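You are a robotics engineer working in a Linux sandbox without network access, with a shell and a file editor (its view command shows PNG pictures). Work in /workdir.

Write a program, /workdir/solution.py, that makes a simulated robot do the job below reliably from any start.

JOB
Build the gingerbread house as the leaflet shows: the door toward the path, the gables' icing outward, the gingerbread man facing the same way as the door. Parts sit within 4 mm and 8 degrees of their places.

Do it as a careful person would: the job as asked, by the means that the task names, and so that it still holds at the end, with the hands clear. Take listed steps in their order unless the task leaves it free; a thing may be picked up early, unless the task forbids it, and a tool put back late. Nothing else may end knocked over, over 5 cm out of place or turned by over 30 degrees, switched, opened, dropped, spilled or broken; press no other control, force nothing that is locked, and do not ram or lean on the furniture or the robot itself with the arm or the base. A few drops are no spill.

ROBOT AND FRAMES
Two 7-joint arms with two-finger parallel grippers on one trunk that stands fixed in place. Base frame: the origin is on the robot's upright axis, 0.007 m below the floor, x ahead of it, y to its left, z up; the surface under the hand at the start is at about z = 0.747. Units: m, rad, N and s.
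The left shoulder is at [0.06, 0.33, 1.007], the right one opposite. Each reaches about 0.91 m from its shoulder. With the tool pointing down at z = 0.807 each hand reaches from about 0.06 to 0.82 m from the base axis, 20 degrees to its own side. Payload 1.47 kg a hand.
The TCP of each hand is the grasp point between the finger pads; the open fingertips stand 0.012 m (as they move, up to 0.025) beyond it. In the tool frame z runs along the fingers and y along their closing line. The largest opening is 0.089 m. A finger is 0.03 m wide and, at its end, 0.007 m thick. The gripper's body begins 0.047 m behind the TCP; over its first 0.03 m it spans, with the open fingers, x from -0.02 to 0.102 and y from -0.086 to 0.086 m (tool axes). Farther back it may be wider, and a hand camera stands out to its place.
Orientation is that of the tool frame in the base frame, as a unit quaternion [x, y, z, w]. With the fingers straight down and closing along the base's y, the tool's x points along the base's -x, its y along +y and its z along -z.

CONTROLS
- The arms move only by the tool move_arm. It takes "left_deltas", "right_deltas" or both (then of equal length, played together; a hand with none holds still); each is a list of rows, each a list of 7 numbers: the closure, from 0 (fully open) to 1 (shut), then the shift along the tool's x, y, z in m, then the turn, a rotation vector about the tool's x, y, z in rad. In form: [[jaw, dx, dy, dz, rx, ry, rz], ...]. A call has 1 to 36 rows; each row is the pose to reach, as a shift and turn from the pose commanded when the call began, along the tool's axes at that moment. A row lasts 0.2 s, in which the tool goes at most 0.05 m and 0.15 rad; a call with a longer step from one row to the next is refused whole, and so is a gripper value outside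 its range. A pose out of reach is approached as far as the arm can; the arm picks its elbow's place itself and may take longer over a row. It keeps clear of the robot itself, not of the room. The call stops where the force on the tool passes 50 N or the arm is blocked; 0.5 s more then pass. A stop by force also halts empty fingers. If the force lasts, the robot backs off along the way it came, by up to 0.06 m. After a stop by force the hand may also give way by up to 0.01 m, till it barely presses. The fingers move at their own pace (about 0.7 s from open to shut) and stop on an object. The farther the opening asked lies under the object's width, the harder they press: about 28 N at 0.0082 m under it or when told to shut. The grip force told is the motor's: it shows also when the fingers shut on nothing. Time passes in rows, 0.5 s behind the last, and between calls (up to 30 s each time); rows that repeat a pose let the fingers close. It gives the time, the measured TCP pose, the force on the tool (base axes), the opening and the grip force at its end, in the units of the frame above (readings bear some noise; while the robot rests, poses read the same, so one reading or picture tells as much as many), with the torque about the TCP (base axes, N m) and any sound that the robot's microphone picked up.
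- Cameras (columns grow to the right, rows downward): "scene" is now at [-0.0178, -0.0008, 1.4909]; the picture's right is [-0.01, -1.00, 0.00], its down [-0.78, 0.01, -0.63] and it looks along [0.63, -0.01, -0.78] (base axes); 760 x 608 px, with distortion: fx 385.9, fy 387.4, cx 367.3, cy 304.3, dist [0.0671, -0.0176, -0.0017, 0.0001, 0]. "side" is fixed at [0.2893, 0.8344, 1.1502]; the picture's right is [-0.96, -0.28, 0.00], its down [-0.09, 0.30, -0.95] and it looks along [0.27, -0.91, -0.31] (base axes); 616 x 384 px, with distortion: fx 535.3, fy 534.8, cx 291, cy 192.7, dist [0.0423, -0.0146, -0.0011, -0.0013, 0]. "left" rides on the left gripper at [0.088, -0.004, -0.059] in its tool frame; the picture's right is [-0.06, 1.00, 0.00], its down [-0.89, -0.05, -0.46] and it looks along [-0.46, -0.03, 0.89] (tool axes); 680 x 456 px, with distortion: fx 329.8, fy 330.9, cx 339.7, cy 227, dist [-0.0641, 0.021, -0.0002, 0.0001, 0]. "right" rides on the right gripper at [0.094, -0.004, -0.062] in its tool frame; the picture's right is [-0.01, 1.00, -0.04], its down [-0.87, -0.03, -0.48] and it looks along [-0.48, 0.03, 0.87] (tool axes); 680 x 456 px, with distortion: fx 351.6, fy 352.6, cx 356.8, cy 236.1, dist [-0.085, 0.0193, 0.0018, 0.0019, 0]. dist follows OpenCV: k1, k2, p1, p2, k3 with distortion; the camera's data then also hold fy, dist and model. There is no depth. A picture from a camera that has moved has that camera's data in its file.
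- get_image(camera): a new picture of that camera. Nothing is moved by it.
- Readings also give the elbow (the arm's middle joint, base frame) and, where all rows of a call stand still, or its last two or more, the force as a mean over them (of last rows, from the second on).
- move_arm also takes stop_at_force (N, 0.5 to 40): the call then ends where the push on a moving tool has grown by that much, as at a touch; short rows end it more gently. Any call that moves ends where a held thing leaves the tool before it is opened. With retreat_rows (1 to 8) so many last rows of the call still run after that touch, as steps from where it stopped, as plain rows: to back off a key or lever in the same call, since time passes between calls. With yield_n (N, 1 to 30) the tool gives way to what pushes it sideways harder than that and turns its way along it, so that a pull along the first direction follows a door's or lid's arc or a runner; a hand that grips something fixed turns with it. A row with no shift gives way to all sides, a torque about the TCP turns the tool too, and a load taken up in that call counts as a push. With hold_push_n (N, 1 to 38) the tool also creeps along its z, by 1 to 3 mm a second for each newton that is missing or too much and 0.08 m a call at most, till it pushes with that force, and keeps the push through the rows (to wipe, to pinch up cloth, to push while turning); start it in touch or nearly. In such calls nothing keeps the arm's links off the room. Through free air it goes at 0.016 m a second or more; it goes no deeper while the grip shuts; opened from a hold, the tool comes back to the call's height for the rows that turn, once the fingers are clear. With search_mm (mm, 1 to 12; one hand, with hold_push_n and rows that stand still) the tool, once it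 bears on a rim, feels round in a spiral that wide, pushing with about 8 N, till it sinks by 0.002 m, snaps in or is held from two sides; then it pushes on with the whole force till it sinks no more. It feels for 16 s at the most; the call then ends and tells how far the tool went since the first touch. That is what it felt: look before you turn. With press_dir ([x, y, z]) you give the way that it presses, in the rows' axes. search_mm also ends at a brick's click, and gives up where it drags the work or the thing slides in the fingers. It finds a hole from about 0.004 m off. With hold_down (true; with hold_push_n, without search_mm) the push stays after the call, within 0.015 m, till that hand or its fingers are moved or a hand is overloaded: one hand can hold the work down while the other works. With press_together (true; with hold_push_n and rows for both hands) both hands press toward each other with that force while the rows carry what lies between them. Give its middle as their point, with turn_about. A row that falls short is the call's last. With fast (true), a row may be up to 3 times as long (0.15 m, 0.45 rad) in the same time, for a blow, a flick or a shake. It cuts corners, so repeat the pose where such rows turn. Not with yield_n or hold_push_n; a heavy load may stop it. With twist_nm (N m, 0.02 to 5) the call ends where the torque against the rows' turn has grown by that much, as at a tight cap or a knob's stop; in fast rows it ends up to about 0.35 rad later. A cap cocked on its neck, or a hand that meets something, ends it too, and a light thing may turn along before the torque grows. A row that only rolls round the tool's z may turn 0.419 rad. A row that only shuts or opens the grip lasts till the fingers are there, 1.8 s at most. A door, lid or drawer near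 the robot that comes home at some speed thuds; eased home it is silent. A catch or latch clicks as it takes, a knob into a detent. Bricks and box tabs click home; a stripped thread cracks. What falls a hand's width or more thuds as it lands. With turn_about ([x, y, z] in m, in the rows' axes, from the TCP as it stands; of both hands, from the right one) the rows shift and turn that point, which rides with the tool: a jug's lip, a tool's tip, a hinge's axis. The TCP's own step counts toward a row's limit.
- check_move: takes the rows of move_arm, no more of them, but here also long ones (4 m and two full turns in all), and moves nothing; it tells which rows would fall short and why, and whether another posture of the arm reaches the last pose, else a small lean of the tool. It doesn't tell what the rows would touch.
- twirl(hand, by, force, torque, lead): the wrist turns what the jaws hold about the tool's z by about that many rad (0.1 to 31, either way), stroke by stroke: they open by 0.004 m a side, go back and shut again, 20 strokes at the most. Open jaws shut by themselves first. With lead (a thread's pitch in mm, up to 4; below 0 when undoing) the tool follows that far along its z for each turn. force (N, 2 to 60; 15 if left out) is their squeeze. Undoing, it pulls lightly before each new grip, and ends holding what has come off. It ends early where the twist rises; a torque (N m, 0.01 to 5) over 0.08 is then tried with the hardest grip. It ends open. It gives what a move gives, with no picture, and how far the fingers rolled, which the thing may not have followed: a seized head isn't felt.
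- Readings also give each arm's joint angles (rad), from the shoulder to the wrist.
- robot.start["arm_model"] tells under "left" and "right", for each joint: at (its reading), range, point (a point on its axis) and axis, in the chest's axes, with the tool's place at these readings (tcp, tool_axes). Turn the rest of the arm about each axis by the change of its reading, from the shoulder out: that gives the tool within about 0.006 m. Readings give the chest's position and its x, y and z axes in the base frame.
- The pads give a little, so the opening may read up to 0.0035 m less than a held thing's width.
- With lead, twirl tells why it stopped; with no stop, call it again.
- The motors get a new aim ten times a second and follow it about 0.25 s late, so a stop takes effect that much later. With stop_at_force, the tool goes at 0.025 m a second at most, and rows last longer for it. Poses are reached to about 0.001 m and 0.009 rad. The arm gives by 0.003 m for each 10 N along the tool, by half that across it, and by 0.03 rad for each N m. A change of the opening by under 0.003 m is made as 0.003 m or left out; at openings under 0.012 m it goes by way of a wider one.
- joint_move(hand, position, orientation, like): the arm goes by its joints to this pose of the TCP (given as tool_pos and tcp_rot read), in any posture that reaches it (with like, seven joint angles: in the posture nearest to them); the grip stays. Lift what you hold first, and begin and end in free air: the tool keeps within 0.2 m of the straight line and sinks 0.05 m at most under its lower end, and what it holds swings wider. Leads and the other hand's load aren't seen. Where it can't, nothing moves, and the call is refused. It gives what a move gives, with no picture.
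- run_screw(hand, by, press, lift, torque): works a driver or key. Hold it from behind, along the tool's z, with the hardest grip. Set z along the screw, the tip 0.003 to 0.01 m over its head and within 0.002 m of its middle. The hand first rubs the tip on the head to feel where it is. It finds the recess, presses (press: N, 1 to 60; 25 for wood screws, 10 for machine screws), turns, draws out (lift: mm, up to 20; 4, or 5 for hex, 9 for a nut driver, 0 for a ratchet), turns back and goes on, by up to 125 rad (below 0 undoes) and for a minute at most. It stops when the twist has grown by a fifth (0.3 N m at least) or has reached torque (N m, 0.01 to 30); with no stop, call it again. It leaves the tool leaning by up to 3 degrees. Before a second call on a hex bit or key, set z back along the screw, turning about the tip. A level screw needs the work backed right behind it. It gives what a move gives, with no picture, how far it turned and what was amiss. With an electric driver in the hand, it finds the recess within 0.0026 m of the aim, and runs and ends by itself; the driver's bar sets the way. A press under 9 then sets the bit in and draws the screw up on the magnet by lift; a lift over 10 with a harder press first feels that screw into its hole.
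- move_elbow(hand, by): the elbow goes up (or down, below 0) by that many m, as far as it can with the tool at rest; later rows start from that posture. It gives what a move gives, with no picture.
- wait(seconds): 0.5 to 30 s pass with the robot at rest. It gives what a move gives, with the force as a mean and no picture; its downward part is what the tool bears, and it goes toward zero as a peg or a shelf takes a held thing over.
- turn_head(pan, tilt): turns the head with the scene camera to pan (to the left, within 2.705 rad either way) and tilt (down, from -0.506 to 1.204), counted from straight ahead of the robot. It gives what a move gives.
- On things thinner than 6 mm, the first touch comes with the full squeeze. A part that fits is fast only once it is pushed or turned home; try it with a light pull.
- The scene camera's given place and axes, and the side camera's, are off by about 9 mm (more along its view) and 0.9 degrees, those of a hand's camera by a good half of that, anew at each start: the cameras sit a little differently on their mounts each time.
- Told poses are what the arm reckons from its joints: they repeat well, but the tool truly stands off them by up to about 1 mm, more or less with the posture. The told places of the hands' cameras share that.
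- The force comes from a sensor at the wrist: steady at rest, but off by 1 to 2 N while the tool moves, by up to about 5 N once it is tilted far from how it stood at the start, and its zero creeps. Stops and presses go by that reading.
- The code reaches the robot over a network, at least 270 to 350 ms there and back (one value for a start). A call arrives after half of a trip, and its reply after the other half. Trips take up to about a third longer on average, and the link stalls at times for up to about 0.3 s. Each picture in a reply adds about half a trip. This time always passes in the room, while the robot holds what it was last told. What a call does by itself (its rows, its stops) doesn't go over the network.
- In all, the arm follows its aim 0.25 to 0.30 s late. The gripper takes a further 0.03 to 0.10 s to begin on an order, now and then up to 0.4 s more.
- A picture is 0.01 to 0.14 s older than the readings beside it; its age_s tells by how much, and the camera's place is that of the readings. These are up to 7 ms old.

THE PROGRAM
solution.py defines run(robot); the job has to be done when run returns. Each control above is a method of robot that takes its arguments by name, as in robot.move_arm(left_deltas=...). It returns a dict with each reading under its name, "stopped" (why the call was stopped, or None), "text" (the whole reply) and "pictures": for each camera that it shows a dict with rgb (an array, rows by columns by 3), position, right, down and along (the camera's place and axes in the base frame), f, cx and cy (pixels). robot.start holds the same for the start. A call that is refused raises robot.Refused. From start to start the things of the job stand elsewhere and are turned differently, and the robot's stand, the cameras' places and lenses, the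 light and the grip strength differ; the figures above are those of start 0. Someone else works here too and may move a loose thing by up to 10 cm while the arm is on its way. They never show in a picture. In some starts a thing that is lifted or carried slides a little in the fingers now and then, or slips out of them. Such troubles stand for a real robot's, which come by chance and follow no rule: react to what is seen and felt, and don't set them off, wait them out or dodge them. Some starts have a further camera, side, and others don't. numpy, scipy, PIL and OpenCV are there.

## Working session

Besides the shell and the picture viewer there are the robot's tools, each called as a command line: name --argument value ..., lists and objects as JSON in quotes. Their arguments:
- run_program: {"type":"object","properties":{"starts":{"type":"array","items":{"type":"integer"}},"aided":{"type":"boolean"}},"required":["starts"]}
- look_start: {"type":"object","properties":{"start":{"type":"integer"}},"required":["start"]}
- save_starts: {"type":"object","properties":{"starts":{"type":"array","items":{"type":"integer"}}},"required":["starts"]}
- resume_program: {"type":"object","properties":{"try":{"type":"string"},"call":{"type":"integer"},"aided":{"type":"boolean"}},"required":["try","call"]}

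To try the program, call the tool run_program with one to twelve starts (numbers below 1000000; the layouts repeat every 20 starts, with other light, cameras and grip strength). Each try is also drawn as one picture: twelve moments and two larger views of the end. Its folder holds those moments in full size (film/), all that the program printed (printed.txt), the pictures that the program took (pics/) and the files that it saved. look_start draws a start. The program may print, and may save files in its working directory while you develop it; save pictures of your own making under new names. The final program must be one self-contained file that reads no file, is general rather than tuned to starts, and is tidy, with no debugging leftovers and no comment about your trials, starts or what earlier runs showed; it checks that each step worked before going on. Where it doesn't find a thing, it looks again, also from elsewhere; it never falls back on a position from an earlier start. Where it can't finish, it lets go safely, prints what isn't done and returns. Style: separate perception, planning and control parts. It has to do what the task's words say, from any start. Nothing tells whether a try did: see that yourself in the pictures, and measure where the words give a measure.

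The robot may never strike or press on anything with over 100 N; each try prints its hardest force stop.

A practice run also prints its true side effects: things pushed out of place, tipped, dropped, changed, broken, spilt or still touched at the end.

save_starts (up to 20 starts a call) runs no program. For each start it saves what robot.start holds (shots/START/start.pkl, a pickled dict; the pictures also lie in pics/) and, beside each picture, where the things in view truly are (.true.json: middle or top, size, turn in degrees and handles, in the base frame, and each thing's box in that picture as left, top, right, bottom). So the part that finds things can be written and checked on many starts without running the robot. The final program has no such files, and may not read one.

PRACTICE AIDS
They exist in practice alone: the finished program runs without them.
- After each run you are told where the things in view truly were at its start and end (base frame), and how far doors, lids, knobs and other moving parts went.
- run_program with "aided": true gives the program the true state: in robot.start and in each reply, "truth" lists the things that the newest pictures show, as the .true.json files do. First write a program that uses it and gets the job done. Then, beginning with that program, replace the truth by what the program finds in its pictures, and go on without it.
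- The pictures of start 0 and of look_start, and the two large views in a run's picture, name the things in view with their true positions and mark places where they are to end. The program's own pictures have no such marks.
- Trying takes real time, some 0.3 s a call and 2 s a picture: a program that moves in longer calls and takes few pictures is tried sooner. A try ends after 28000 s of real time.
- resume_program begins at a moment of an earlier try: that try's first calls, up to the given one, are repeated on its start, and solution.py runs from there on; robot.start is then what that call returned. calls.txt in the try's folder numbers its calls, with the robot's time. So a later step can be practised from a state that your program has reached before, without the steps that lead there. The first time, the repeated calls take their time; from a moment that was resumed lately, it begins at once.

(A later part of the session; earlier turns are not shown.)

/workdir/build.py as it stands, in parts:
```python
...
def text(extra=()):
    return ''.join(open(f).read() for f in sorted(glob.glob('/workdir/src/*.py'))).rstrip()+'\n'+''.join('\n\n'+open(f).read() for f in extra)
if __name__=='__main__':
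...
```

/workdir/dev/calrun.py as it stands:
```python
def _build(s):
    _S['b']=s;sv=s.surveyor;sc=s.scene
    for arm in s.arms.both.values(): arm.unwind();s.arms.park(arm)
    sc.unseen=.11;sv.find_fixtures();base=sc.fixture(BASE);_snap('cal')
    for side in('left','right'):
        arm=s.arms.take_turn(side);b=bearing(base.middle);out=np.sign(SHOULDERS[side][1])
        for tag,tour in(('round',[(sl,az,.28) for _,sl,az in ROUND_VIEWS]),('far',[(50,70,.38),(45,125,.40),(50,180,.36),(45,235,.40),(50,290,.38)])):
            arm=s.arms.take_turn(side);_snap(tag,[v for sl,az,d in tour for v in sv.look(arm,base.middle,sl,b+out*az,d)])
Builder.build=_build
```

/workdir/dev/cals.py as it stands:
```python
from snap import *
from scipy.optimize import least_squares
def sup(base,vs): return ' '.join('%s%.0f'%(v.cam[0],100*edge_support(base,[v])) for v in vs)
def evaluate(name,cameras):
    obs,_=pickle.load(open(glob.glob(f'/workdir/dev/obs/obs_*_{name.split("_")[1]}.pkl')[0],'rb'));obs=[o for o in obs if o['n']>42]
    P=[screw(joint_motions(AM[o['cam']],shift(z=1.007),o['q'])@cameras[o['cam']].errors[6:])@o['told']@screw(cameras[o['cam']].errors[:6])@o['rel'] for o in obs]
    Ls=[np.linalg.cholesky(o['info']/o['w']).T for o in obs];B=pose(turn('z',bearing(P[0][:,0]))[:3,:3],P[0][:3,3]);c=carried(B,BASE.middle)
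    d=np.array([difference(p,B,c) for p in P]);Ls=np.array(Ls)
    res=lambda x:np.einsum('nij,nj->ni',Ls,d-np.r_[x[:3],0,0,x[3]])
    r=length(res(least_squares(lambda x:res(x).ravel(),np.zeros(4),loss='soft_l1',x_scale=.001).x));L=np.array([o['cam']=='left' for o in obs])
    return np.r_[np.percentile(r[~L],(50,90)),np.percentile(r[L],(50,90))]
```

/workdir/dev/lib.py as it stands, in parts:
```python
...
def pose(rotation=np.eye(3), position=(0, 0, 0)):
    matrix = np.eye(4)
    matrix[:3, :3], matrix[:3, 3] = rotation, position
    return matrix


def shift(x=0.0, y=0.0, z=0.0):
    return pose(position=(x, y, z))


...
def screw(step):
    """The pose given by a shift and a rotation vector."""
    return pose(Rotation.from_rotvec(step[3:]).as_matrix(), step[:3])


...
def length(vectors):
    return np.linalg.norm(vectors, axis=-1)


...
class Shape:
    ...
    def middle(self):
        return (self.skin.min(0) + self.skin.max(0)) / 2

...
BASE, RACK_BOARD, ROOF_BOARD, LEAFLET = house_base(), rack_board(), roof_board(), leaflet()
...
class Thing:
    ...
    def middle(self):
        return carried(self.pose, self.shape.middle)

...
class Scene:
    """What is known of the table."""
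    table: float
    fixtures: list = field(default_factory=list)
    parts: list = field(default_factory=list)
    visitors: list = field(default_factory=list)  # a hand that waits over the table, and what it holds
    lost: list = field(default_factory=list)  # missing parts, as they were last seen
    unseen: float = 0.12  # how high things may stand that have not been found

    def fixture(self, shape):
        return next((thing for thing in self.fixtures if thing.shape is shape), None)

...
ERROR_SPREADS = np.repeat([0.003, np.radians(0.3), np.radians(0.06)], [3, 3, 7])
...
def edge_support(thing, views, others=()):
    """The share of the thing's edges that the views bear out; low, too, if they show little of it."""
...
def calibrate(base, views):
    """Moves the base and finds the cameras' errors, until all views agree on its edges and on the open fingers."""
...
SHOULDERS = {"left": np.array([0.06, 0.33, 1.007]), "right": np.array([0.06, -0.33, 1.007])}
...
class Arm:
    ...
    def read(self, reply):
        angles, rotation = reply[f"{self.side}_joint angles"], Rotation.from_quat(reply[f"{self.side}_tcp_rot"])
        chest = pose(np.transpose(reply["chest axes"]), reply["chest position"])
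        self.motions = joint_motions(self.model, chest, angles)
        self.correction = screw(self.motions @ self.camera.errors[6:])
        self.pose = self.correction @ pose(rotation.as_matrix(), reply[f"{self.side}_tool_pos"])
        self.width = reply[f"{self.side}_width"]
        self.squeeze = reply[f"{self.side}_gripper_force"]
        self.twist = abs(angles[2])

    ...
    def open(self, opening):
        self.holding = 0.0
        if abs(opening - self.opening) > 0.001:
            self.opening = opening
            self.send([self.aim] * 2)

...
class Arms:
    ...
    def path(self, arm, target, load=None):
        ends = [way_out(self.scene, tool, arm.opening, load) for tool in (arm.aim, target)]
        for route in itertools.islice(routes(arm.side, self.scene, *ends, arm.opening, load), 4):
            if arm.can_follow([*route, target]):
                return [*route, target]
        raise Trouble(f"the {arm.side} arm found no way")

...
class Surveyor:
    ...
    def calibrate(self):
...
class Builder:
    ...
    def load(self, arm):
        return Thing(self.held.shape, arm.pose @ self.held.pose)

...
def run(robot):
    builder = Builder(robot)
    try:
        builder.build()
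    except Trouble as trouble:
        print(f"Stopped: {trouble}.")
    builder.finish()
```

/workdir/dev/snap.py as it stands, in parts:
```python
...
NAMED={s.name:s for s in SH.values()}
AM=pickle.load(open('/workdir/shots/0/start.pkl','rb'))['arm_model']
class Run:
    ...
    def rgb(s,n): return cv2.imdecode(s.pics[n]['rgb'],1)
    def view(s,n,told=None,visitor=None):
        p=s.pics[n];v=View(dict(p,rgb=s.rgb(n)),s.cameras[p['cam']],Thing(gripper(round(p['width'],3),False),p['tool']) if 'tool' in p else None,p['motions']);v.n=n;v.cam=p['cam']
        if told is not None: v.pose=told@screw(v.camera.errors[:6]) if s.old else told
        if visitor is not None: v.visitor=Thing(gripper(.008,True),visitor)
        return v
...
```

run_program --starts '[87,58,43,99,40,62,89,86]' --aided true

```text
start 87: the program ran to its end; ended at 19 s after 10 calls; force stops 0; side effects: none; picture: runs/037_start87/film.png
truly, at the start (base frame, m): house base middle [0.541, -0.064, 0.758], turned -100.0 degrees; door gable middle [0.492, 0.188, 0.808], turned 78.0 degrees; window gable middle [0.576, 0.181, 0.808], turned 82.0 degrees; side wall middle [0.4, 0.205, 0.789], turned 82.0 degrees; roof panel middle [0.423, -0.292, 0.769], turned -77.0 degrees; side wall middle [0.454, 0.197, 0.789], turned -99.0 degrees; roof panel middle [0.58, -0.411, 0.769], turned -143.0 degrees; gingerbread chimney middle [0.35, -0.433, 0.776], turned -43.0 degrees; gingerbread tree middle [0.342, 0.17, 0.792], turned 82.0 degrees; gingerbread man middle [0.353, 0.254, 0.789], turned 82.0 degrees; peppermint stick middle [0.411, -0.421, 0.783], turned 130.0 degrees; peppermint stick middle [0.498, -0.46, 0.783], turned -25.0 degrees; gingerbread board middle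 [0.462, 0.196, 0.756], turned -98.0 degrees; roof board middle [0.45, -0.371, 0.758], turned -102.0 degrees; gingerbread leaflet middle [0.802, -0.139, 0.879], turned -86.0 degrees
truly, at the end (base frame, m): house base middle [0.541, -0.064, 0.758], turned -100.0 degrees; door gable middle [0.492, 0.188, 0.808], turned 78.0 degrees; window gable middle [0.576, 0.181, 0.808], turned 82.0 degrees; side wall middle [0.4, 0.205, 0.789], turned 82.0 degrees; roof panel middle [0.423, -0.292, 0.769], turned -77.0 degrees; side wall middle [0.454, 0.197, 0.789], turned -99.0 degrees; roof panel middle [0.58, -0.411, 0.769], turned -143.0 degrees; gingerbread chimney middle [0.35, -0.433, 0.776], turned -43.0 degrees; gingerbread tree middle [0.342, 0.17, 0.792], turned 82.0 degrees; gingerbread man middle [0.353, 0.254, 0.789], turned 82.0 degrees; peppermint stick middle [0.411, -0.421, 0.783], turned 130.0 degrees; peppermint stick middle [0.498, -0.46, 0.783], turned -25.0 degrees; roof board middle [0.45, -0.371, 0.758], turned -102.0 degrees
ome + outward * azimuth, distance, -outward * roll)
             ~~~~~~~~~^^^^^^^^^^^^^^^^^^^^^^^^^^^^^^^^^^^^^^^^^^^^^^^^^^^^^^^^^^^^^^^^^^^^^^^^^^^^^^
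  File "solution.py", line 1998, in look
    return [self.picture(arm)] if self.face(arm, *viewpoint) else []
                                  ~~~~~~~~~^^^^^^^^^^^^^^^^^
  File "solution.py", line 1988, in face
    options = viewpoints(arm.side, self.scene, arm.aim, self.mounts[arm.side], arm.opening, target, slant,
                                                        ^^^^^^^^^^^
AttributeError: 'Surveyor' object has no attribute 'mounts'

start 58: the program ran to its end; ended at 18 s after 10 calls; force stops 0; side effects: none; picture: runs/037_start58/film.png
truly, at the start (base frame, m): house base middle [0.611, 0.006, 0.761], turned -75.0 degrees; door gable middle [0.653, 0.299, 0.81], turned -71.0 degrees; window gable middle [0.591, 0.277, 0.81], turned -71.0 degrees; side wall middle [0.486, 0.24, 0.792], turned 109.0 degrees; roof panel middle [0.516, -0.262, 0.771], turned 100.0 degrees; side wall middle [0.516, 0.259, 0.792], turned 111.0 degrees; roof panel middle [0.661, -0.248, 0.771], turned 100.0 degrees; gingerbread chimney middle [0.502, -0.35, 0.778], turned -177.0 degrees; gingerbread tree middle [0.422, 0.263, 0.795], turned 109.0 degrees; gingerbread man middle [0.449, 0.183, 0.792], turned 109.0 degrees; peppermint stick middle [0.593, -0.384, 0.785], turned -88.0 degrees; peppermint stick middle [0.648, -0.346, 0.785], turned -30.0 degrees; gingerbread board middle [0.544, 0.261, 0.759], turned -71.0 degrees; roof board middle [0.592, -0.302, 0.76], turned -80.0 degrees
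truly, at the end (base frame, m): house base middle [0.611, 0.006, 0.761], turned -75.0 degrees; door gable middle [0.653, 0.299, 0.81], turned -71.0 degrees; window gable middle [0.591, 0.277, 0.81], turned -71.0 degrees; side wall middle [0.486, 0.24, 0.792], turned 109.0 degrees; roof panel middle [0.516, -0.262, 0.771], turned 100.0 degrees; side wall middle [0.516, 0.259, 0.792], turned 111.0 degrees; roof panel middle [0.661, -0.248, 0.771], turned 100.0 degrees; gingerbread chimney middle [0.502, -0.35, 0.778], turned -177.0 degrees; gingerbread tree middle [0.422, 0.263, 0.795], turned 109.0 degrees; gingerbread man middle [0.449, 0.183, 0.792], turned 109.0 degrees; peppermint stick middle [0.593, -0.384, 0.785], turned -88.0 degrees; peppermint stick middle [0.648, -0.346, 0.785], turned -30.0 degrees
ome + outward * azimuth, distance, -outward * roll)
             ~~~~~~~~~^^^^^^^^^^^^^^^^^^^^^^^^^^^^^^^^^^^^^^^^^^^^^^^^^^^^^^^^^^^^^^^^^^^^^^^^^^^^^^
  File "solution.py", line 1998, in look
    return [self.picture(arm)] if self.face(arm, *viewpoint) else []
                                  ~~~~~~~~~^^^^^^^^^^^^^^^^^
  File "solution.py", line 1988, in face
    options = viewpoints(arm.side, self.scene, arm.aim, self.mounts[arm.side], arm.opening, target, slant,
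                                                        ^^^^^^^^^^^
AttributeError: 'Surveyor' object has no attribute 'mounts'

start 43: the program ran to its end; ended at 20 s after 10 calls; force stops 0; side effects: none; picture: runs/037_start43/film.png
truly, at the start (base frame, m): house base middle [0.479, -0.007, 0.758], turned -80.0 degrees; door gable middle [0.507, 0.231, 0.808], turned -78.0 degrees; window gable middle [0.463, 0.243, 0.808], turned -85.0 degrees; side wall middle [0.352, 0.233, 0.789], turned 95.0 degrees; roof panel middle [0.398, -0.254, 0.769], turned 108.0 degrees; side wall middle [0.383, 0.243, 0.789], turned 102.0 degrees; roof panel middle [0.534, -0.207, 0.769], turned -85.0 degrees; gingerbread chimney middle [0.401, -0.367, 0.776], turned 51.0 degrees; gingerbread tree middle [0.303, 0.186, 0.792], turned 95.0 degrees; gingerbread man middle [0.313, 0.256, 0.789], turned 102.0 degrees; peppermint stick middle [0.462, -0.327, 0.783], turned 99.0 degrees; peppermint stick middle [0.562, -0.287, 0.783], turned -38.0 degrees; gingerbread board middle [0.414, 0.239, 0.756], turned -85.0 degrees; roof board middle [0.475, -0.263, 0.758], turned -82.0 degrees; gingerbread leaflet middle [0.775, -0.037, 0.879], turned -90.0 degrees
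truly, at the end (base frame, m): house base middle [0.479, -0.007, 0.758], turned -80.0 degrees; door gable middle [0.507, 0.231, 0.808], turned -78.0 degrees; window gable middle [0.463, 0.243, 0.808], turned -85.0 degrees; side wall middle [0.352, 0.233, 0.789], turned 95.0 degrees; roof panel middle [0.398, -0.254, 0.769], turned 108.0 degrees; side wall middle [0.383, 0.243, 0.789], turned 102.0 degrees; roof panel middle [0.534, -0.207, 0.769], turned -85.0 degrees; gingerbread chimney middle [0.401, -0.367, 0.776], turned 51.0 degrees; gingerbread tree middle [0.303, 0.186, 0.792], turned 95.0 degrees; gingerbread man middle [0.313, 0.256, 0.789], turned 102.0 degrees; peppermint stick middle [0.462, -0.327, 0.783], turned 99.0 degrees; peppermint stick middle [0.562, -0.287, 0.783], turned -38.0 degrees; gingerbread board middle [0.414, 0.239, 0.756], turned -85.0 degrees; roof board middle [0.475, -0.263, 0.758], turned -82.0 degrees
ome + outward * azimuth, distance, -outward * roll)
             ~~~~~~~~~^^^^^^^^^^^^^^^^^^^^^^^^^^^^^^^^^^^^^^^^^^^^^^^^^^^^^^^^^^^^^^^^^^^^^^^^^^^^^^
  File "solution.py", line 1998, in look
    return [self.picture(arm)] if self.face(arm, *viewpoint) else []
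                                  ~~~~~~~~~^^^^^^^^^^^^^^^^^
  File "solution.py", line 1988, in face
    options = viewpoints(arm.side, self.scene, arm.aim, self.mounts[arm.side], arm.opening, target, slant,
                                                        ^^^^^^^^^^^
AttributeError: 'Surveyor' object has no attribute 'mounts'

start 99: the program ran to its end; ended at 19 s after 10 calls; force stops 0; side effects: none; picture: runs/037_start99/film.png
truly, at the start (base frame, m): house base middle [0.577, -0.04, 0.756], turned -165.0 degrees; door gable middle [0.658, 0.205, 0.805], turned 91.0 degrees; window gable middle [0.593, 0.204, 0.805], turned -89.0 degrees; side wall middle [0.481, 0.202, 0.787], turned 91.0 degrees; roof panel middle [0.46, -0.239, 0.766], turned -114.0 degrees; side wall middle [0.535, 0.203, 0.787], turned 91.0 degrees; roof panel middle [0.605, -0.275, 0.766], turned -98.0 degrees; gingerbread chimney middle [0.441, -0.313, 0.773], turned 43.0 degrees; gingerbread tree middle [0.429, 0.159, 0.79], turned 91.0 degrees; gingerbread man middle [0.445, 0.224, 0.787], turned 94.0 degrees; peppermint stick middle [0.49, -0.358, 0.78], turned 42.0 degrees; peppermint stick middle [0.597, -0.353, 0.78], turned 165.0 degrees; gingerbread board middle [0.543, 0.203, 0.754], turned -89.0 degrees; roof board middle [0.52, -0.298, 0.755], turned -102.0 degrees
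truly, at the end (base frame, m): house base middle [0.577, -0.04, 0.756], turned -165.0 degrees; door gable middle [0.658, 0.205, 0.805], turned 91.0 degrees; window gable middle [0.593, 0.204, 0.805], turned -89.0 degrees; side wall middle [0.481, 0.202, 0.787], turned 91.0 degrees; roof panel middle [0.46, -0.239, 0.766], turned -114.0 degrees; side wall middle [0.535, 0.203, 0.787], turned 91.0 degrees; roof panel middle [0.605, -0.275, 0.766], turned -98.0 degrees; gingerbread chimney middle [0.441, -0.313, 0.773], turned 43.0 degrees; gingerbread tree middle [0.429, 0.159, 0.79], turned 91.0 degrees; gingerbread man middle [0.445, 0.224, 0.787], turned 94.0 degrees; peppermint stick middle [0.49, -0.358, 0.78], turned 42.0 degrees; peppermint stick middle [0.597, -0.353, 0.78], turned 165.0 degrees; roof board middle [0.52, -0.298, 0.755], turned -102.0 degrees
ome + outward * azimuth, distance, -outward * roll)
             ~~~~~~~~~^^^^^^^^^^^^^^^^^^^^^^^^^^^^^^^^^^^^^^^^^^^^^^^^^^^^^^^^^^^^^^^^^^^^^^^^^^^^^^
  File "solution.py", line 1998, in look
    return [self.picture(arm)] if self.face(arm, *viewpoint) else []
                                  ~~~~~~~~~^^^^^^^^^^^^^^^^^
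  File "solution.py", line 1988, in face
    options = viewpoints(arm.side, self.scene, arm.aim, self.mounts[arm.side], arm.opening, target, slant,
                                                        ^^^^^^^^^^^
AttributeError: 'Surveyor' object has no attribute 'mounts'

start 40: the program ran to its end; ended at 19 s after 10 calls; force stops 0; side effects: none; picture: runs/037_start40/film.png
truly, at the start (base frame, m): house base middle [0.598, 0.034, 0.759], turned 108.0 degrees; door gable middle [0.681, 0.278, 0.809], turned 93.0 degrees; window gable middle [0.633, 0.284, 0.809], turned 94.0 degrees; side wall middle [0.521, 0.275, 0.79], turned -86.0 degrees; roof panel middle [0.466, -0.208, 0.77], turned -150.0 degrees; side wall middle [0.575, 0.279, 0.79], turned 94.0 degrees; roof panel middle [0.622, -0.209, 0.77], turned -101.0 degrees; gingerbread chimney middle [0.444, -0.325, 0.772], turned 85.0 degrees; gingerbread tree middle [0.471, 0.229, 0.793], turned -86.0 degrees; gingerbread man middle [0.465, 0.313, 0.79], turned -86.0 degrees; peppermint stick middle [0.55, -0.318, 0.784], turned 152.0 degrees; peppermint stick middle [0.611, -0.327, 0.784], turned -2.0 degrees; roof board middle [0.554, -0.238, 0.759], turned -98.0 degrees; gingerbread board middle [0.583, 0.28, 0.757], turned -86.0 degrees
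truly, at the end (base frame, m): house base middle [0.598, 0.034, 0.759], turned 108.0 degrees; door gable middle [0.681, 0.278, 0.809], turned 93.0 degrees; window gable middle [0.633, 0.284, 0.809], turned 94.0 degrees; side wall middle [0.521, 0.275, 0.79], turned -86.0 degrees; roof panel middle [0.466, -0.208, 0.77], turned -150.0 degrees; side wall middle [0.575, 0.279, 0.79], turned 94.0 degrees; roof panel middle [0.622, -0.209, 0.77], turned -101.0 degrees; gingerbread chimney middle [0.444, -0.325, 0.772], turned 85.0 degrees; gingerbread tree middle [0.471, 0.229, 0.793], turned -86.0 degrees; gingerbread man middle [0.465, 0.313, 0.79], turned -86.0 degrees; peppermint stick middle [0.55, -0.318, 0.784], turned 152.0 degrees; peppermint stick middle [0.611, -0.327, 0.784], turned -2.0 degrees
ome + outward * azimuth, distance, -outward * roll)
             ~~~~~~~~~^^^^^^^^^^^^^^^^^^^^^^^^^^^^^^^^^^^^^^^^^^^^^^^^^^^^^^^^^^^^^^^^^^^^^^^^^^^^^^
  File "solution.py", line 1998, in look
    return [self.picture(arm)] if self.face(arm, *viewpoint) else []
                                  ~~~~~~~~~^^^^^^^^^^^^^^^^^
  File "solution.py", line 1988, in face
    options = viewpoints(arm.side, self.scene, arm.aim, self.mounts[arm.side], arm.opening, target, slant,
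                                                        ^^^^^^^^^^^
AttributeError: 'Surveyor' object has no attribute 'mounts'

start 62: the program ran to its end; ended at 18 s after 10 calls; force stops 0; side effects: none; picture: runs/037_start62/film.png
truly, at the start (base frame, m): house base middle [0.646, 0.046, 0.759], turned -101.0 degrees; door gable middle [0.607, 0.282, 0.808], turned 81.0 degrees; window gable middle [0.693, 0.278, 0.808], turned 88.0 degrees; side wall middle [0.516, 0.284, 0.79], turned 88.0 degrees; roof panel middle [0.497, -0.177, 0.769], turned 60.0 degrees; side wall middle [0.57, 0.282, 0.79], turned 88.0 degrees; roof panel middle [0.645, -0.218, 0.769], turned 70.0 degrees; gingerbread chimney middle [0.446, -0.232, 0.776], turned 60.0 degrees; gingerbread tree middle [0.465, 0.328, 0.793], turned 88.0 degrees; gingerbread man middle [0.462, 0.244, 0.79], turned 88.0 degrees; peppermint stick middle [0.555, -0.246, 0.783], turned -109.0 degrees; peppermint stick middle [0.606, -0.279, 0.783], turned 56.0 degrees; gingerbread board middle [0.578, 0.282, 0.757], turned -92.0 degrees; roof board middle [0.566, -0.215, 0.758], turned -112.0 degrees
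truly, at the end (base frame, m): house base middle [0.646, 0.046, 0.759], turned -101.0 degrees; door gable middle [0.607, 0.282, 0.808], turned 81.0 degrees; window gable middle [0.693, 0.278, 0.808], turned 88.0 degrees; side wall middle [0.516, 0.284, 0.79], turned 88.0 degrees; roof panel middle [0.497, -0.177, 0.769], turned 60.0 degrees; side wall middle [0.57, 0.282, 0.79], turned 88.0 degrees; roof panel middle [0.645, -0.218, 0.769], turned 70.0 degrees; gingerbread chimney middle [0.446, -0.232, 0.776], turned 60.0 degrees; gingerbread tree middle [0.465, 0.328, 0.793], turned 88.0 degrees; gingerbread man middle [0.462, 0.244, 0.79], turned 88.0 degrees; peppermint stick middle [0.555, -0.246, 0.783], turned -109.0 degrees; peppermint stick middle [0.606, -0.279, 0.783], turned 56.0 degrees
ome + outward * azimuth, distance, -outward * roll)
             ~~~~~~~~~^^^^^^^^^^^^^^^^^^^^^^^^^^^^^^^^^^^^^^^^^^^^^^^^^^^^^^^^^^^^^^^^^^^^^^^^^^^^^^
  File "solution.py", line 1998, in look
    return [self.picture(arm)] if self.face(arm, *viewpoint) else []
                                  ~~~~~~~~~^^^^^^^^^^^^^^^^^
  File "solution.py", line 1988, in face
    options = viewpoints(arm.side, self.scene, arm.aim, self.mounts[arm.side], arm.opening, target, slant,
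                                                        ^^^^^^^^^^^
AttributeError: 'Surveyor' object has no attribute 'mounts'

start 89: the program ran to its end; ended at 19 s after 10 calls; force stops 0; side effects: none; picture: runs/037_start89/film.png
truly, at the start (base frame, m): house base middle [0.516, -0.011, 0.743], turned -94.0 degrees; door gable middle [0.467, 0.232, 0.793], turned 99.0 degrees; window gable middle [0.507, 0.231, 0.793], turned 90.0 degrees; side wall middle [0.356, 0.215, 0.774], turned 99.0 degrees; roof panel middle [0.417, -0.262, 0.754], turned 87.0 degrees; side wall middle [0.393, 0.211, 0.774], turned 102.0 degrees; roof panel middle [0.593, -0.268, 0.754], turned -110.0 degrees; gingerbread chimney middle [0.384, -0.346, 0.761], turned 111.0 degrees; gingerbread tree middle [0.31, 0.165, 0.777], turned 100.0 degrees; gingerbread man middle [0.297, 0.248, 0.774], turned -81.0 degrees; peppermint stick middle [0.479, -0.346, 0.768], turned 24.0 degrees; peppermint stick middle [0.559, -0.353, 0.768], turned 125.0 degrees; roof board middle [0.491, -0.287, 0.743], turned -84.0 degrees; gingerbread board middle [0.417, 0.224, 0.741], turned -81.0 degrees; gingerbread leaflet middle [0.773, 0.0, 0.864], turned -90.0 degrees
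truly, at the end (base frame, m): house base middle [0.516, -0.011, 0.743], turned -94.0 degrees; door gable middle [0.467, 0.232, 0.793], turned 99.0 degrees; window gable middle [0.507, 0.231, 0.793], turned 90.0 degrees; side wall middle [0.356, 0.215, 0.774], turned 99.0 degrees; roof panel middle [0.417, -0.262, 0.754], turned 87.0 degrees; side wall middle [0.393, 0.211, 0.774], turned 102.0 degrees; roof panel middle [0.593, -0.268, 0.754], turned -110.0 degrees; gingerbread chimney middle [0.384, -0.346, 0.761], turned 111.0 degrees; gingerbread tree middle [0.31, 0.165, 0.777], turned 100.0 degrees; gingerbread man middle [0.297, 0.248, 0.774], turned -81.0 degrees; peppermint stick middle [0.479, -0.346, 0.768], turned 24.0 degrees; peppermint stick middle [0.559, -0.353, 0.768], turned 125.0 degrees; roof board middle [0.491, -0.287, 0.743], turned -84.0 degrees; gingerbread board middle [0.417, 0.224, 0.741], turned -81.0 degrees
ome + outward * azimuth, distance, -outward * roll)
             ~~~~~~~~~^^^^^^^^^^^^^^^^^^^^^^^^^^^^^^^^^^^^^^^^^^^^^^^^^^^^^^^^^^^^^^^^^^^^^^^^^^^^^^
  File "solution.py", line 1998, in look
    return [self.picture(arm)] if self.face(arm, *viewpoint) else []
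                                  ~~~~~~~~~^^^^^^^^^^^^^^^^^
  File "solution.py", line 1988, in face
    options = viewpoints(arm.side, self.scene, arm.aim, self.mounts[arm.side], arm.opening, target, slant,
                                                        ^^^^^^^^^^^
AttributeError: 'Surveyor' object has no attribute 'mounts'

start 86: the program ran to its end; ended at 19 s after 10 calls; force stops 0; side effects: none; picture: runs/037_start86/film.png
truly, at the start (base frame, m): house base middle [0.492, -0.096, 0.76], turned -101.0 degrees; door gable middle [0.558, 0.147, 0.81], turned -90.0 degrees; window gable middle [0.478, 0.148, 0.81], turned -90.0 degrees; side wall middle [0.381, 0.146, 0.791], turned 90.0 degrees; roof panel middle [0.371, -0.37, 0.771], turned 22.0 degrees; side wall middle [0.435, 0.147, 0.791], turned 90.0 degrees; roof panel middle [0.517, -0.346, 0.771], turned -56.0 degrees; gingerbread chimney middle [0.306, -0.442, 0.778], turned 145.0 degrees; gingerbread tree middle [0.328, 0.104, 0.794], turned 90.0 degrees; gingerbread man middle [0.328, 0.188, 0.791], turned 90.0 degrees; peppermint stick middle [0.412, -0.452, 0.785], turned 169.0 degrees; peppermint stick middle [0.506, -0.435, 0.785], turned 98.0 degrees; gingerbread board middle [0.443, 0.147, 0.758], turned -90.0 degrees; roof board middle [0.415, -0.371, 0.76], turned -90.0 degrees; gingerbread leaflet middle [0.764, -0.158, 0.881], turned -83.0 degrees
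truly, at the end (base frame, m): house base middle [0.492, -0.096, 0.76], turned -101.0 degrees; door gable middle [0.558, 0.147, 0.81], turned -90.0 degrees; window gable middle [0.478, 0.148, 0.81], turned -90.0 degrees; side wall middle [0.381, 0.146, 0.791], turned 90.0 degrees; roof panel middle [0.371, -0.37, 0.771], turned 22.0 degrees; side wall middle [0.435, 0.147, 0.791], turned 90.0 degrees; roof panel middle [0.517, -0.346, 0.771], turned -56.0 degrees; gingerbread chimney middle [0.306, -0.442, 0.778], turned 145.0 degrees; gingerbread tree middle [0.328, 0.104, 0.794], turned 90.0 degrees; gingerbread man middle [0.328, 0.188, 0.791], turned 90.0 degrees; peppermint stick middle [0.412, -0.452, 0.785], turned 169.0 degrees; peppermint stick middle [0.506, -0.435, 0.785], turned 98.0 degrees; roof board middle [0.415, -0.371, 0.76], turned -90.0 degrees
ome + outward * azimuth, distance, -outward * roll)
             ~~~~~~~~~^^^^^^^^^^^^^^^^^^^^^^^^^^^^^^^^^^^^^^^^^^^^^^^^^^^^^^^^^^^^^^^^^^^^^^^^^^^^^^
  File "solution.py", line 1998, in look
    return [self.picture(arm)] if self.face(arm, *viewpoint) else []
                                  ~~~~~~~~~^^^^^^^^^^^^^^^^^
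  File "solution.py", line 1988, in face
    options = viewpoints(arm.side, self.scene, arm.aim, self.mounts[arm.side], arm.opening, target, slant,
                                                        ^^^^^^^^^^^
AttributeError: 'Surveyor' object has no attribute 'mounts'
```

```bash
cd /workdir && sed -i 's/self.mounts\[arm.side\]/arm.camera.mount/' src/50_survey.py && python3 build.py dev/trace.py dev/calrun.py && cat > dev/lint.py <<'E'
"""static checks: unknown names / attributes, unused names, long lines"""
import ast,builtins,sys,re,collections
src=open(sys.argv[1] if sys.argv[1:] else '/workdir/dev/lib.py').read();t=ast.parse(src)
import numpy as np,cv2,itertools,heapq
from scipy.spatial import KDTree
from scipy.spatial.transform import Rotation
N=list(ast.walk(t))
defs={n.name for n in N if isinstance(n,(ast.FunctionDef,ast.ClassDef))}|{n.id for n in N if isinstance(n,ast.Name) and isinstance(n.ctx,ast.Store)}
attrs=defs|{n.attr for n in N if isinstance(n,ast.Attribute) and isinstance(n.ctx,ast.Store)}
for o in(np,np.ndarray,np.linalg,np.maximum,cv2,itertools,heapq,KDTree,Rotation,list,dict,set,str): attrs|=set(dir(o))
print('unknown attrs',{n.attr for n in N if isinstance(n,ast.Attribute)}-attrs)
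import symtable
def walk(s):
    yield s
    for c in s.get_children(): yield from walk(c)
top=symtable.symtable(src,'x','exec');G={s.get_name() for s in top.get_symbols() if s.is_assigned() or s.is_imported()}
print('unknown names',{y.get_name() for s in walk(top) for y in s.get_symbols() if y.is_global() and y.is_referenced()}-G-set(dir(builtins)))
used={n.id for n in N if isinstance(n,ast.Name) and isinstance(n.ctx,ast.Load)}|{n.attr for n in N if isinstance(n,ast.Attribute) and isinstance(n.ctx,ast.Load)}
print('unused',(defs|G|{n.attr for n in N if isinstance(n,ast.Attribute)}|{n.arg for n in N if isinstance(n,ast.arg)})-used)
print('long',[i+1 for i,l in enumerate(src.split('\n')) if len(l)>120])
E
python3 dev/lint.py; cat > dev/smoke.py <<'E'
"""runs solution.py against a fake robot that moves ideally and shows the recorded pictures of a run"""
import sys,os;sys.path.insert(0,'/workdir');os.chdir('/tmp')
from snap import *
import solution
r=Run(sys.argv[1]);ST=pickle.load(open('/workdir/shots/0/start.pkl','rb'))
class Fake:
    class Refused(Exception): pass
    start=ST
    def __init__(s): s.P={k:pose(Rotation.from_quat(ST[k+'_tcp_rot']).as_matrix(),ST[k+'_tool_pos']) for k in SHOULDERS};s.w=dict.fromkeys(SHOULDERS,.089);s.ns=sorted(r.pics);s.count=0
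    def rep(s):
        d=dict(ST,text='',stopped=None)
        for k,P in s.P.items(): d.update({k+'_tool_pos':P[:3,3],k+'_tcp_rot':Rotation.from_matrix(P[:3,:3]).as_quat(),k+'_width':s.w[k]})
        return d
    def move_arm(s,**kw):
        for k in SHOULDERS:
            if k+'_deltas' in kw: row=kw[k+'_deltas'][-1];s.P[k]=s.P[k]@screw(np.array(row[1:]));s.w[k]=.089*(1-row[0])
        return s.rep()
    def check_move(s,**kw): return dict(text='')
    def turn_head(s,**kw): return s.rep()
    def joint_move(s,hand,position,orientation,like): s.P[hand]=pose(Rotation.from_quat(orientation).as_matrix(),position);return s.rep()
    def get_image(s,camera):
        s.count+=1
        if s.count>int(sys.argv[2]): raise SystemExit('enough')
        n=next(n for n in s.ns if r.pics[n]['cam']==camera);s.ns.remove(n);return dict(text='',pictures={camera:dict(r.pics[n],rgb=r.rgb(n))})
solution.run(Fake())
E
cd dev; timeout 500 python3 smoke.py 036_start89 45; tail -3 /tmp/log.txt
```

```text
unknown attrs {'move_arm', 'turn_head', 'check_move', 'Refused', 'get_image', 'joint_move'}
unknown names set()
unused {'_', 'run'}
long [708, 816, 1192, 2247]
Not in place: door gable, window gable, side wall, side wall, roof panel, roof panel, chimney, gingerbread man, tree, peppermint stick, peppermint stick
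130 0 final []
132 0 END real 13 waiting 0 pics 39
```

```bash
cd /workdir && cat /tmp/log.txt | cut -c1-120 | head
```

```text
130 0 final []
132 0 END real 13 waiting 0 pics 39
```

run_program --starts '[87,58,43,99,62,89]' --aided true

```text
start 87: the program ran to its end; ended at 237 s after 140 calls; force stops 0; side effects: none; picture: runs/038_start87/film.png
truly, at the start (base frame, m): house base middle [0.541, -0.064, 0.758], turned -100.0 degrees; door gable middle [0.492, 0.188, 0.808], turned 78.0 degrees; window gable middle [0.576, 0.181, 0.808], turned 82.0 degrees; side wall middle [0.4, 0.205, 0.789], turned 82.0 degrees; roof panel middle [0.423, -0.292, 0.769], turned -77.0 degrees; side wall middle [0.454, 0.197, 0.789], turned -99.0 degrees; roof panel middle [0.58, -0.411, 0.769], turned -143.0 degrees; gingerbread chimney middle [0.35, -0.433, 0.776], turned -43.0 degrees; gingerbread tree middle [0.342, 0.17, 0.792], turned 82.0 degrees; gingerbread man middle [0.353, 0.254, 0.789], turned 82.0 degrees; peppermint stick middle [0.411, -0.421, 0.783], turned 130.0 degrees; peppermint stick middle [0.498, -0.46, 0.783], turned -25.0 degrees; gingerbread board middle [0.462, 0.196, 0.756], turned -98.0 degrees; roof board middle [0.45, -0.371, 0.758], turned -102.0 degrees; gingerbread leaflet middle [0.802, -0.139, 0.879], turned -86.0 degrees
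truly, at the end (base frame, m): house base middle [0.541, -0.064, 0.758], turned -100.0 degrees; door gable middle [0.492, 0.188, 0.808], turned 78.0 degrees; window gable middle [0.576, 0.181, 0.808], turned 82.0 degrees; side wall middle [0.4, 0.205, 0.789], turned 82.0 degrees; roof panel middle [0.423, -0.292, 0.769], turned -77.0 degrees; side wall middle [0.454, 0.197, 0.789], turned -99.0 degrees; roof panel middle [0.58, -0.411, 0.769], turned -143.0 degrees; gingerbread chimney middle [0.35, -0.433, 0.776], turned -43.0 degrees; gingerbread tree middle [0.342, 0.17, 0.792], turned 82.0 degrees; gingerbread man middle [0.353, 0.254, 0.789], turned 82.0 degrees; peppermint stick middle [0.411, -0.421, 0.783], turned 130.0 degrees; peppermint stick middle [0.498, -0.46, 0.783], turned -25.0 degrees; roof board middle [0.45, -0.371, 0.758], turned -102.0 degrees
Not in place: door gable, window gable, side wall, side wall, roof panel, roof panel, chimney, gingerbread man, tree, peppermint stick, peppermint stick

start 58: the program ran to its end; ended at 239 s after 141 calls; force stops 0; side effects: none; picture: runs/038_start58/film.png
truly, at the start (base frame, m): house base middle [0.611, 0.006, 0.761], turned -75.0 degrees; door gable middle [0.653, 0.299, 0.81], turned -71.0 degrees; window gable middle [0.591, 0.277, 0.81], turned -71.0 degrees; side wall middle [0.486, 0.24, 0.792], turned 109.0 degrees; roof panel middle [0.516, -0.262, 0.771], turned 100.0 degrees; side wall middle [0.516, 0.259, 0.792], turned 111.0 degrees; roof panel middle [0.661, -0.248, 0.771], turned 100.0 degrees; gingerbread chimney middle [0.502, -0.35, 0.778], turned -177.0 degrees; gingerbread tree middle [0.422, 0.263, 0.795], turned 109.0 degrees; gingerbread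 man middle [0.449, 0.183, 0.792], turned 109.0 degrees; peppermint stick middle [0.593, -0.384, 0.785], turned -88.0 degrees; peppermint stick middle [0.648, -0.346, 0.785], turned -30.0 degrees; gingerbread board middle [0.544, 0.261, 0.759], turned -71.0 degrees; roof board middle [0.592, -0.302, 0.76], turned -80.0 degrees
truly, at the end (base frame, m): house base middle [0.611, 0.006, 0.761], turned -75.0 degrees; door gable middle [0.653, 0.299, 0.81], turned -71.0 degrees; window gable middle [0.591, 0.277, 0.81], turned -71.0 degrees; side wall middle [0.486, 0.24, 0.792], turned 109.0 degrees; roof panel middle [0.516, -0.262, 0.771], turned 100.0 degrees; side wall middle [0.516, 0.259, 0.792], turned 111.0 degrees; roof panel middle [0.661, -0.248, 0.771], turned 100.0 degrees; gingerbread chimney middle [0.502, -0.35, 0.778], turned -177.0 degrees; gingerbread tree middle [0.422, 0.263, 0.795], turned 109.0 degrees; gingerbread man middle [0.449, 0.183, 0.792], turned 109.0 degrees; peppermint stick middle [0.593, -0.384, 0.785], turned -88.0 degrees; peppermint stick middle [0.648, -0.346, 0.785], turned -30.0 degrees
Not in place: door gable, window gable, side wall, side wall, roof panel, roof panel, chimney, gingerbread man, tree, peppermint stick, peppermint stick

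start 43: the program ran to its end; ended at 250 s after 140 calls; force stops 0; side effects: none; picture: runs/038_start43/film.png
truly, at the start (base frame, m): house base middle [0.479, -0.007, 0.758], turned -80.0 degrees; door gable middle [0.507, 0.231, 0.808], turned -78.0 degrees; window gable middle [0.463, 0.243, 0.808], turned -85.0 degrees; side wall middle [0.352, 0.233, 0.789], turned 95.0 degrees; roof panel middle [0.398, -0.254, 0.769], turned 108.0 degrees; side wall middle [0.383, 0.243, 0.789], turned 102.0 degrees; roof panel middle [0.534, -0.207, 0.769], turned -85.0 degrees; gingerbread chimney middle [0.401, -0.367, 0.776], turned 51.0 degrees; gingerbread tree middle [0.303, 0.186, 0.792], turned 95.0 degrees; gingerbread man middle [0.313, 0.256, 0.789], turned 102.0 degrees; peppermint stick middle [0.462, -0.327, 0.783], turned 99.0 degrees; peppermint stick middle [0.562, -0.287, 0.783], turned -38.0 degrees; gingerbread board middle [0.414, 0.239, 0.756], turned -85.0 degrees; roof board middle [0.475, -0.263, 0.758], turned -82.0 degrees; gingerbread leaflet middle [0.775, -0.037, 0.879], turned -90.0 degrees
truly, at the end (base frame, m): house base middle [0.479, -0.007, 0.758], turned -80.0 degrees; door gable middle [0.507, 0.231, 0.808], turned -78.0 degrees; window gable middle [0.463, 0.243, 0.808], turned -85.0 degrees; side wall middle [0.352, 0.233, 0.789], turned 95.0 degrees; roof panel middle [0.398, -0.254, 0.769], turned 108.0 degrees; side wall middle [0.383, 0.243, 0.789], turned 102.0 degrees; roof panel middle [0.534, -0.207, 0.769], turned -85.0 degrees; gingerbread chimney middle [0.401, -0.367, 0.776], turned 51.0 degrees; gingerbread tree middle [0.303, 0.186, 0.792], turned 95.0 degrees; gingerbread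 man middle [0.313, 0.256, 0.789], turned 102.0 degrees; peppermint stick middle [0.462, -0.327, 0.783], turned 99.0 degrees; peppermint stick middle [0.562, -0.287, 0.783], turned -38.0 degrees; gingerbread board middle [0.414, 0.239, 0.756], turned -85.0 degrees; roof board middle [0.475, -0.263, 0.758], turned -82.0 degrees
Not in place: door gable, window gable, side wall, side wall, roof panel, roof panel, chimney, gingerbread man, tree, peppermint stick, peppermint stick

start 99: the program ran to its end; ended at 240 s after 140 calls; force stops 0; side effects: none; picture: runs/038_start99/film.png
truly, at the start (base frame, m): house base middle [0.577, -0.04, 0.756], turned -165.0 degrees; door gable middle [0.658, 0.205, 0.805], turned 91.0 degrees; window gable middle [0.593, 0.204, 0.805], turned -89.0 degrees; side wall middle [0.481, 0.202, 0.787], turned 91.0 degrees; roof panel middle [0.46, -0.239, 0.766], turned -114.0 degrees; side wall middle [0.535, 0.203, 0.787], turned 91.0 degrees; roof panel middle [0.605, -0.275, 0.766], turned -98.0 degrees; gingerbread chimney middle [0.441, -0.313, 0.773], turned 43.0 degrees; gingerbread tree middle [0.429, 0.159, 0.79], turned 91.0 degrees; gingerbread man middle [0.445, 0.224, 0.787], turned 94.0 degrees; peppermint stick middle [0.49, -0.358, 0.78], turned 42.0 degrees; peppermint stick middle [0.597, -0.353, 0.78], turned 165.0 degrees; gingerbread board middle [0.543, 0.203, 0.754], turned -89.0 degrees; roof board middle [0.52, -0.298, 0.755], turned -102.0 degrees
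truly, at the end (base frame, m): house base middle [0.577, -0.04, 0.756], turned -165.0 degrees; door gable middle [0.658, 0.205, 0.805], turned 91.0 degrees; window gable middle [0.593, 0.204, 0.805], turned -89.0 degrees; side wall middle [0.481, 0.202, 0.787], turned 91.0 degrees; roof panel middle [0.46, -0.239, 0.766], turned -114.0 degrees; side wall middle [0.535, 0.203, 0.787], turned 91.0 degrees; roof panel middle [0.605, -0.275, 0.766], turned -98.0 degrees; gingerbread chimney middle [0.441, -0.313, 0.773], turned 43.0 degrees; gingerbread tree middle [0.429, 0.159, 0.79], turned 91.0 degrees; gingerbread man middle [0.445, 0.224, 0.787], turned 94.0 degrees; peppermint stick middle [0.49, -0.358, 0.78], turned 42.0 degrees; peppermint stick middle [0.597, -0.353, 0.78], turned 165.0 degrees; roof board middle [0.52, -0.298, 0.755], turned -102.0 degrees
Not in place: door gable, window gable, side wall, side wall, roof panel, roof panel, chimney, gingerbread man, tree, peppermint stick, peppermint stick

start 62: the program ran to its end; ended at 236 s after 139 calls; force stops 0; side effects: none; picture: runs/038_start62/film.png
truly, at the start (base frame, m): house base middle [0.646, 0.046, 0.759], turned -101.0 degrees; door gable middle [0.607, 0.282, 0.808], turned 81.0 degrees; window gable middle [0.693, 0.278, 0.808], turned 88.0 degrees; side wall middle [0.516, 0.284, 0.79], turned 88.0 degrees; roof panel middle [0.497, -0.177, 0.769], turned 60.0 degrees; side wall middle [0.57, 0.282, 0.79], turned 88.0 degrees; roof panel middle [0.645, -0.218, 0.769], turned 70.0 degrees; gingerbread chimney middle [0.446, -0.232, 0.776], turned 60.0 degrees; gingerbread tree middle [0.465, 0.328, 0.793], turned 88.0 degrees; gingerbread man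 middle [0.462, 0.244, 0.79], turned 88.0 degrees; peppermint stick middle [0.555, -0.246, 0.783], turned -109.0 degrees; peppermint stick middle [0.606, -0.279, 0.783], turned 56.0 degrees; gingerbread board middle [0.578, 0.282, 0.757], turned -92.0 degrees; roof board middle [0.566, -0.215, 0.758], turned -112.0 degrees
truly, at the end (base frame, m): house base middle [0.646, 0.046, 0.759], turned -101.0 degrees; door gable middle [0.607, 0.282, 0.808], turned 81.0 degrees; window gable middle [0.693, 0.278, 0.808], turned 88.0 degrees; side wall middle [0.516, 0.284, 0.79], turned 88.0 degrees; roof panel middle [0.497, -0.177, 0.769], turned 60.0 degrees; side wall middle [0.57, 0.282, 0.79], turned 88.0 degrees; roof panel middle [0.645, -0.218, 0.769], turned 70.0 degrees; gingerbread chimney middle [0.446, -0.232, 0.776], turned 60.0 degrees; gingerbread tree middle [0.465, 0.328, 0.793], turned 88.0 degrees; gingerbread man middle [0.462, 0.244, 0.79], turned 88.0 degrees; peppermint stick middle [0.555, -0.246, 0.783], turned -109.0 degrees; peppermint stick middle [0.606, -0.279, 0.783], turned 56.0 degrees
Not in place: door gable, window gable, side wall, side wall, roof panel, roof panel, chimney, gingerbread man, tree, peppermint stick, peppermint stick

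start 89: the program ran to its end; ended at 250 s after 140 calls; force stops 0; side effects: none; picture: runs/038_start89/film.png
truly, at the start (base frame, m): house base middle [0.516, -0.011, 0.743], turned -94.0 degrees; door gable middle [0.467, 0.232, 0.793], turned 99.0 degrees; window gable middle [0.507, 0.231, 0.793], turned 90.0 degrees; side wall middle [0.356, 0.215, 0.774], turned 99.0 degrees; roof panel middle [0.417, -0.262, 0.754], turned 87.0 degrees; side wall middle [0.393, 0.211, 0.774], turned 102.0 degrees; roof panel middle [0.593, -0.268, 0.754], turned -110.0 degrees; gingerbread chimney middle [0.384, -0.346, 0.761], turned 111.0 degrees; gingerbread tree middle [0.31, 0.165, 0.777], turned 100.0 degrees; gingerbread man middle [0.297, 0.248, 0.774], turned -81.0 degrees; peppermint stick middle [0.479, -0.346, 0.768], turned 24.0 degrees; peppermint stick middle [0.559, -0.353, 0.768], turned 125.0 degrees; roof board middle [0.491, -0.287, 0.743], turned -84.0 degrees; gingerbread board middle [0.417, 0.224, 0.741], turned -81.0 degrees; gingerbread leaflet middle [0.773, 0.0, 0.864], turned -90.0 degrees
truly, at the end (base frame, m): house base middle [0.516, -0.011, 0.743], turned -94.0 degrees; door gable middle [0.467, 0.232, 0.793], turned 99.0 degrees; window gable middle [0.507, 0.231, 0.793], turned 90.0 degrees; side wall middle [0.356, 0.215, 0.774], turned 99.0 degrees; roof panel middle [0.417, -0.262, 0.754], turned 87.0 degrees; side wall middle [0.393, 0.211, 0.774], turned 102.0 degrees; roof panel middle [0.593, -0.268, 0.754], turned -110.0 degrees; gingerbread chimney middle [0.384, -0.346, 0.761], turned 111.0 degrees; gingerbread tree middle [0.31, 0.165, 0.777], turned 100.0 degrees; gingerbread man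 middle [0.297, 0.248, 0.774], turned -81.0 degrees; peppermint stick middle [0.479, -0.346, 0.768], turned 24.0 degrees; peppermint stick middle [0.559, -0.353, 0.768], turned 125.0 degrees; roof board middle [0.491, -0.287, 0.743], turned -84.0 degrees; gingerbread board middle [0.417, 0.224, 0.741], turned -81.0 degrees
Not in place: door gable, window gable, side wall, side wall, roof panel, roof panel, chimney, gingerbread man, tree, peppermint stick, peppermint stick
```

```bash
cd /workdir && cat > /tmp/t7.py <<'E'
import sys;sys.path.insert(0,'/workdir/dev')
from cals import *
import lib,collections
res=collections.defaultdict(list)
for d in sorted(glob.glob('/workdir/runs/038*')):
    name=d.split('/')[-1];r=Run(name);x=r.snaps[0]
    G=dict(cal=[r.view(n) for n in sorted(r.pics) if n<=x['n'] and 'tool' in r.pics[n]])
    for k in('round','far'): G[k]=[r.view(v[0]) for s in r.snaps if s['kind']==k for v in s['views']]
    print(name,{k:[int(np.degrees(np.arccos(-v.pose[2,2]))) for v in g if v.cam=='left'] for k,g in G.items()},evaluate(name,r.cameras))
    G['round4']=G['round'][::2];G['far3']=[v for k,v in enumerate(G['far']) if k%5 in(0,2,4)]
    T=next(t for t in x['truth'] if t['name']=='house base')
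    for keys in ('cal','round','far','cal far','round far','cal round','cal round far','cal round4 far3'):
      for sd in (.06,.12):
        vs=sum((G[k] for k in keys.split()),[]);lib.ERROR_SPREADS[6:]=np.radians(sd);b=Thing(BASE,shift(.008,-.006,.005)@dict(x['fixtures'])['house base']);calibrate(b,vs)
        res[keys,sd].append(np.r_[evaluate(name,r.cameras),1e3*length(b.middle[:2]-T['centre'][:2]),1e3*(b.middle[2]-T['centre'][2]),min(edge_support(b,[v]) for v in vs)])
for k,v in res.items(): v=np.array(v);print('%-22s'%(' '.join(map(str,k))),v.mean(0),v[:,:4].max().round(2),v[:,5].std().round(2),v[:,6].min().round(2))
E
python3 /tmp/t7.py
```

```text
038_start43 {'cal': [38, 17, 17, 17, 42, 11], 'round': [49, 17, 57, 32, 57, 17, 49, 35], 'far': [56, 50, 55, 50, 37]} [1.08 1.3  0.66 1.38]
038_start58 {'cal': [40, 17, 18, 9, 41, 11], 'round': [36, 15, 58, 34, 58, 18, 48, 26], 'far': [55, 50, 55, 50, 25]} [0.69 1.18 0.85 1.48]
038_start62 {'cal': [38, 16, 18, 19, 43, 10], 'round': [36, 15, 57, 33, 57, 17, 37, 25], 'far': [55, 49, 55, 49, 36]} [0.6  0.92 0.51 0.79]
038_start87 {'cal': [40, 18, 18, 7, 43, 12], 'round': [36, 16, 58, 35, 58, 18, 38, 25], 'far': [55, 50, 56, 50, 26]} [0.56 1.06 0.43 0.72]
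038_start89 {'cal': [39, 17, 18, 7, 43, 13], 'round': [36, 13, 58, 32, 58, 17, 50, 36], 'far': [54, 49, 56, 51, 38]} [0.68 0.98 0.69 1.41]
038_start99 {'cal': [40, 17, 17, 21, 43, 11], 'round': [37, 17, 49, 34, 58, 18, 38, 26], 'far': [56, 50, 55, 51, 36]} [0.45 0.74 0.82 1.3 ]
cal 0.06               [ 0.68  1.03  0.66  1.18  0.63 -0.74  0.59] 1.48 0.3 0.56
cal 0.12               [ 0.64  0.95  0.67  1.16  0.7  -0.75  0.59] 1.46 0.31 0.57
round 0.06             [ 0.64  1.13  0.64  1.2   0.57 -0.62  0.55] 1.64 0.52 0.5
round 0.12             [ 0.67  1.22  0.67  1.24  0.56 -0.54  0.55] 1.71 0.57 0.52
far 0.06               [ 0.7   1.23  0.67  1.2   0.67 -0.55  0.6 ] 1.69 0.36 0.55
far 0.12               [ 0.73  1.26  0.71  1.19  0.7  -0.47  0.61] 1.75 0.36 0.56
cal far 0.06           [ 0.6   1.    0.64  1.18  0.54 -0.77  0.57] 1.52 0.26 0.51
cal far 0.12           [ 0.59  1.02  0.65  1.16  0.56 -0.78  0.57] 1.51 0.26 0.53
round far 0.06         [ 0.63  1.1   0.62  1.19  0.52 -0.61  0.55] 1.6 0.34 0.49
round far 0.12         [ 0.67  1.16  0.66  1.18  0.52 -0.55  0.55] 1.61 0.33 0.5
cal round 0.06         [ 0.61  0.99  0.63  1.18  0.55 -0.75  0.54] 1.56 0.32 0.47
cal round 0.12         [ 0.62  1.01  0.65  1.17  0.56 -0.76  0.54] 1.55 0.32 0.47
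cal round far 0.06     [ 0.61  1.01  0.64  1.18  0.54 -0.77  0.54] 1.57 0.3 0.48
cal round far 0.12     [ 0.61  1.04  0.65  1.16  0.55 -0.78  0.54] 1.57 0.29 0.48
cal round4 far3 0.06   [ 0.61  1.01  0.63  1.16  0.55 -0.78  0.55] 1.52 0.29 0.5
cal round4 far3 0.12   [ 0.61  1.04  0.66  1.14  0.56 -0.79  0.55] 1.51 0.29 0.5
```

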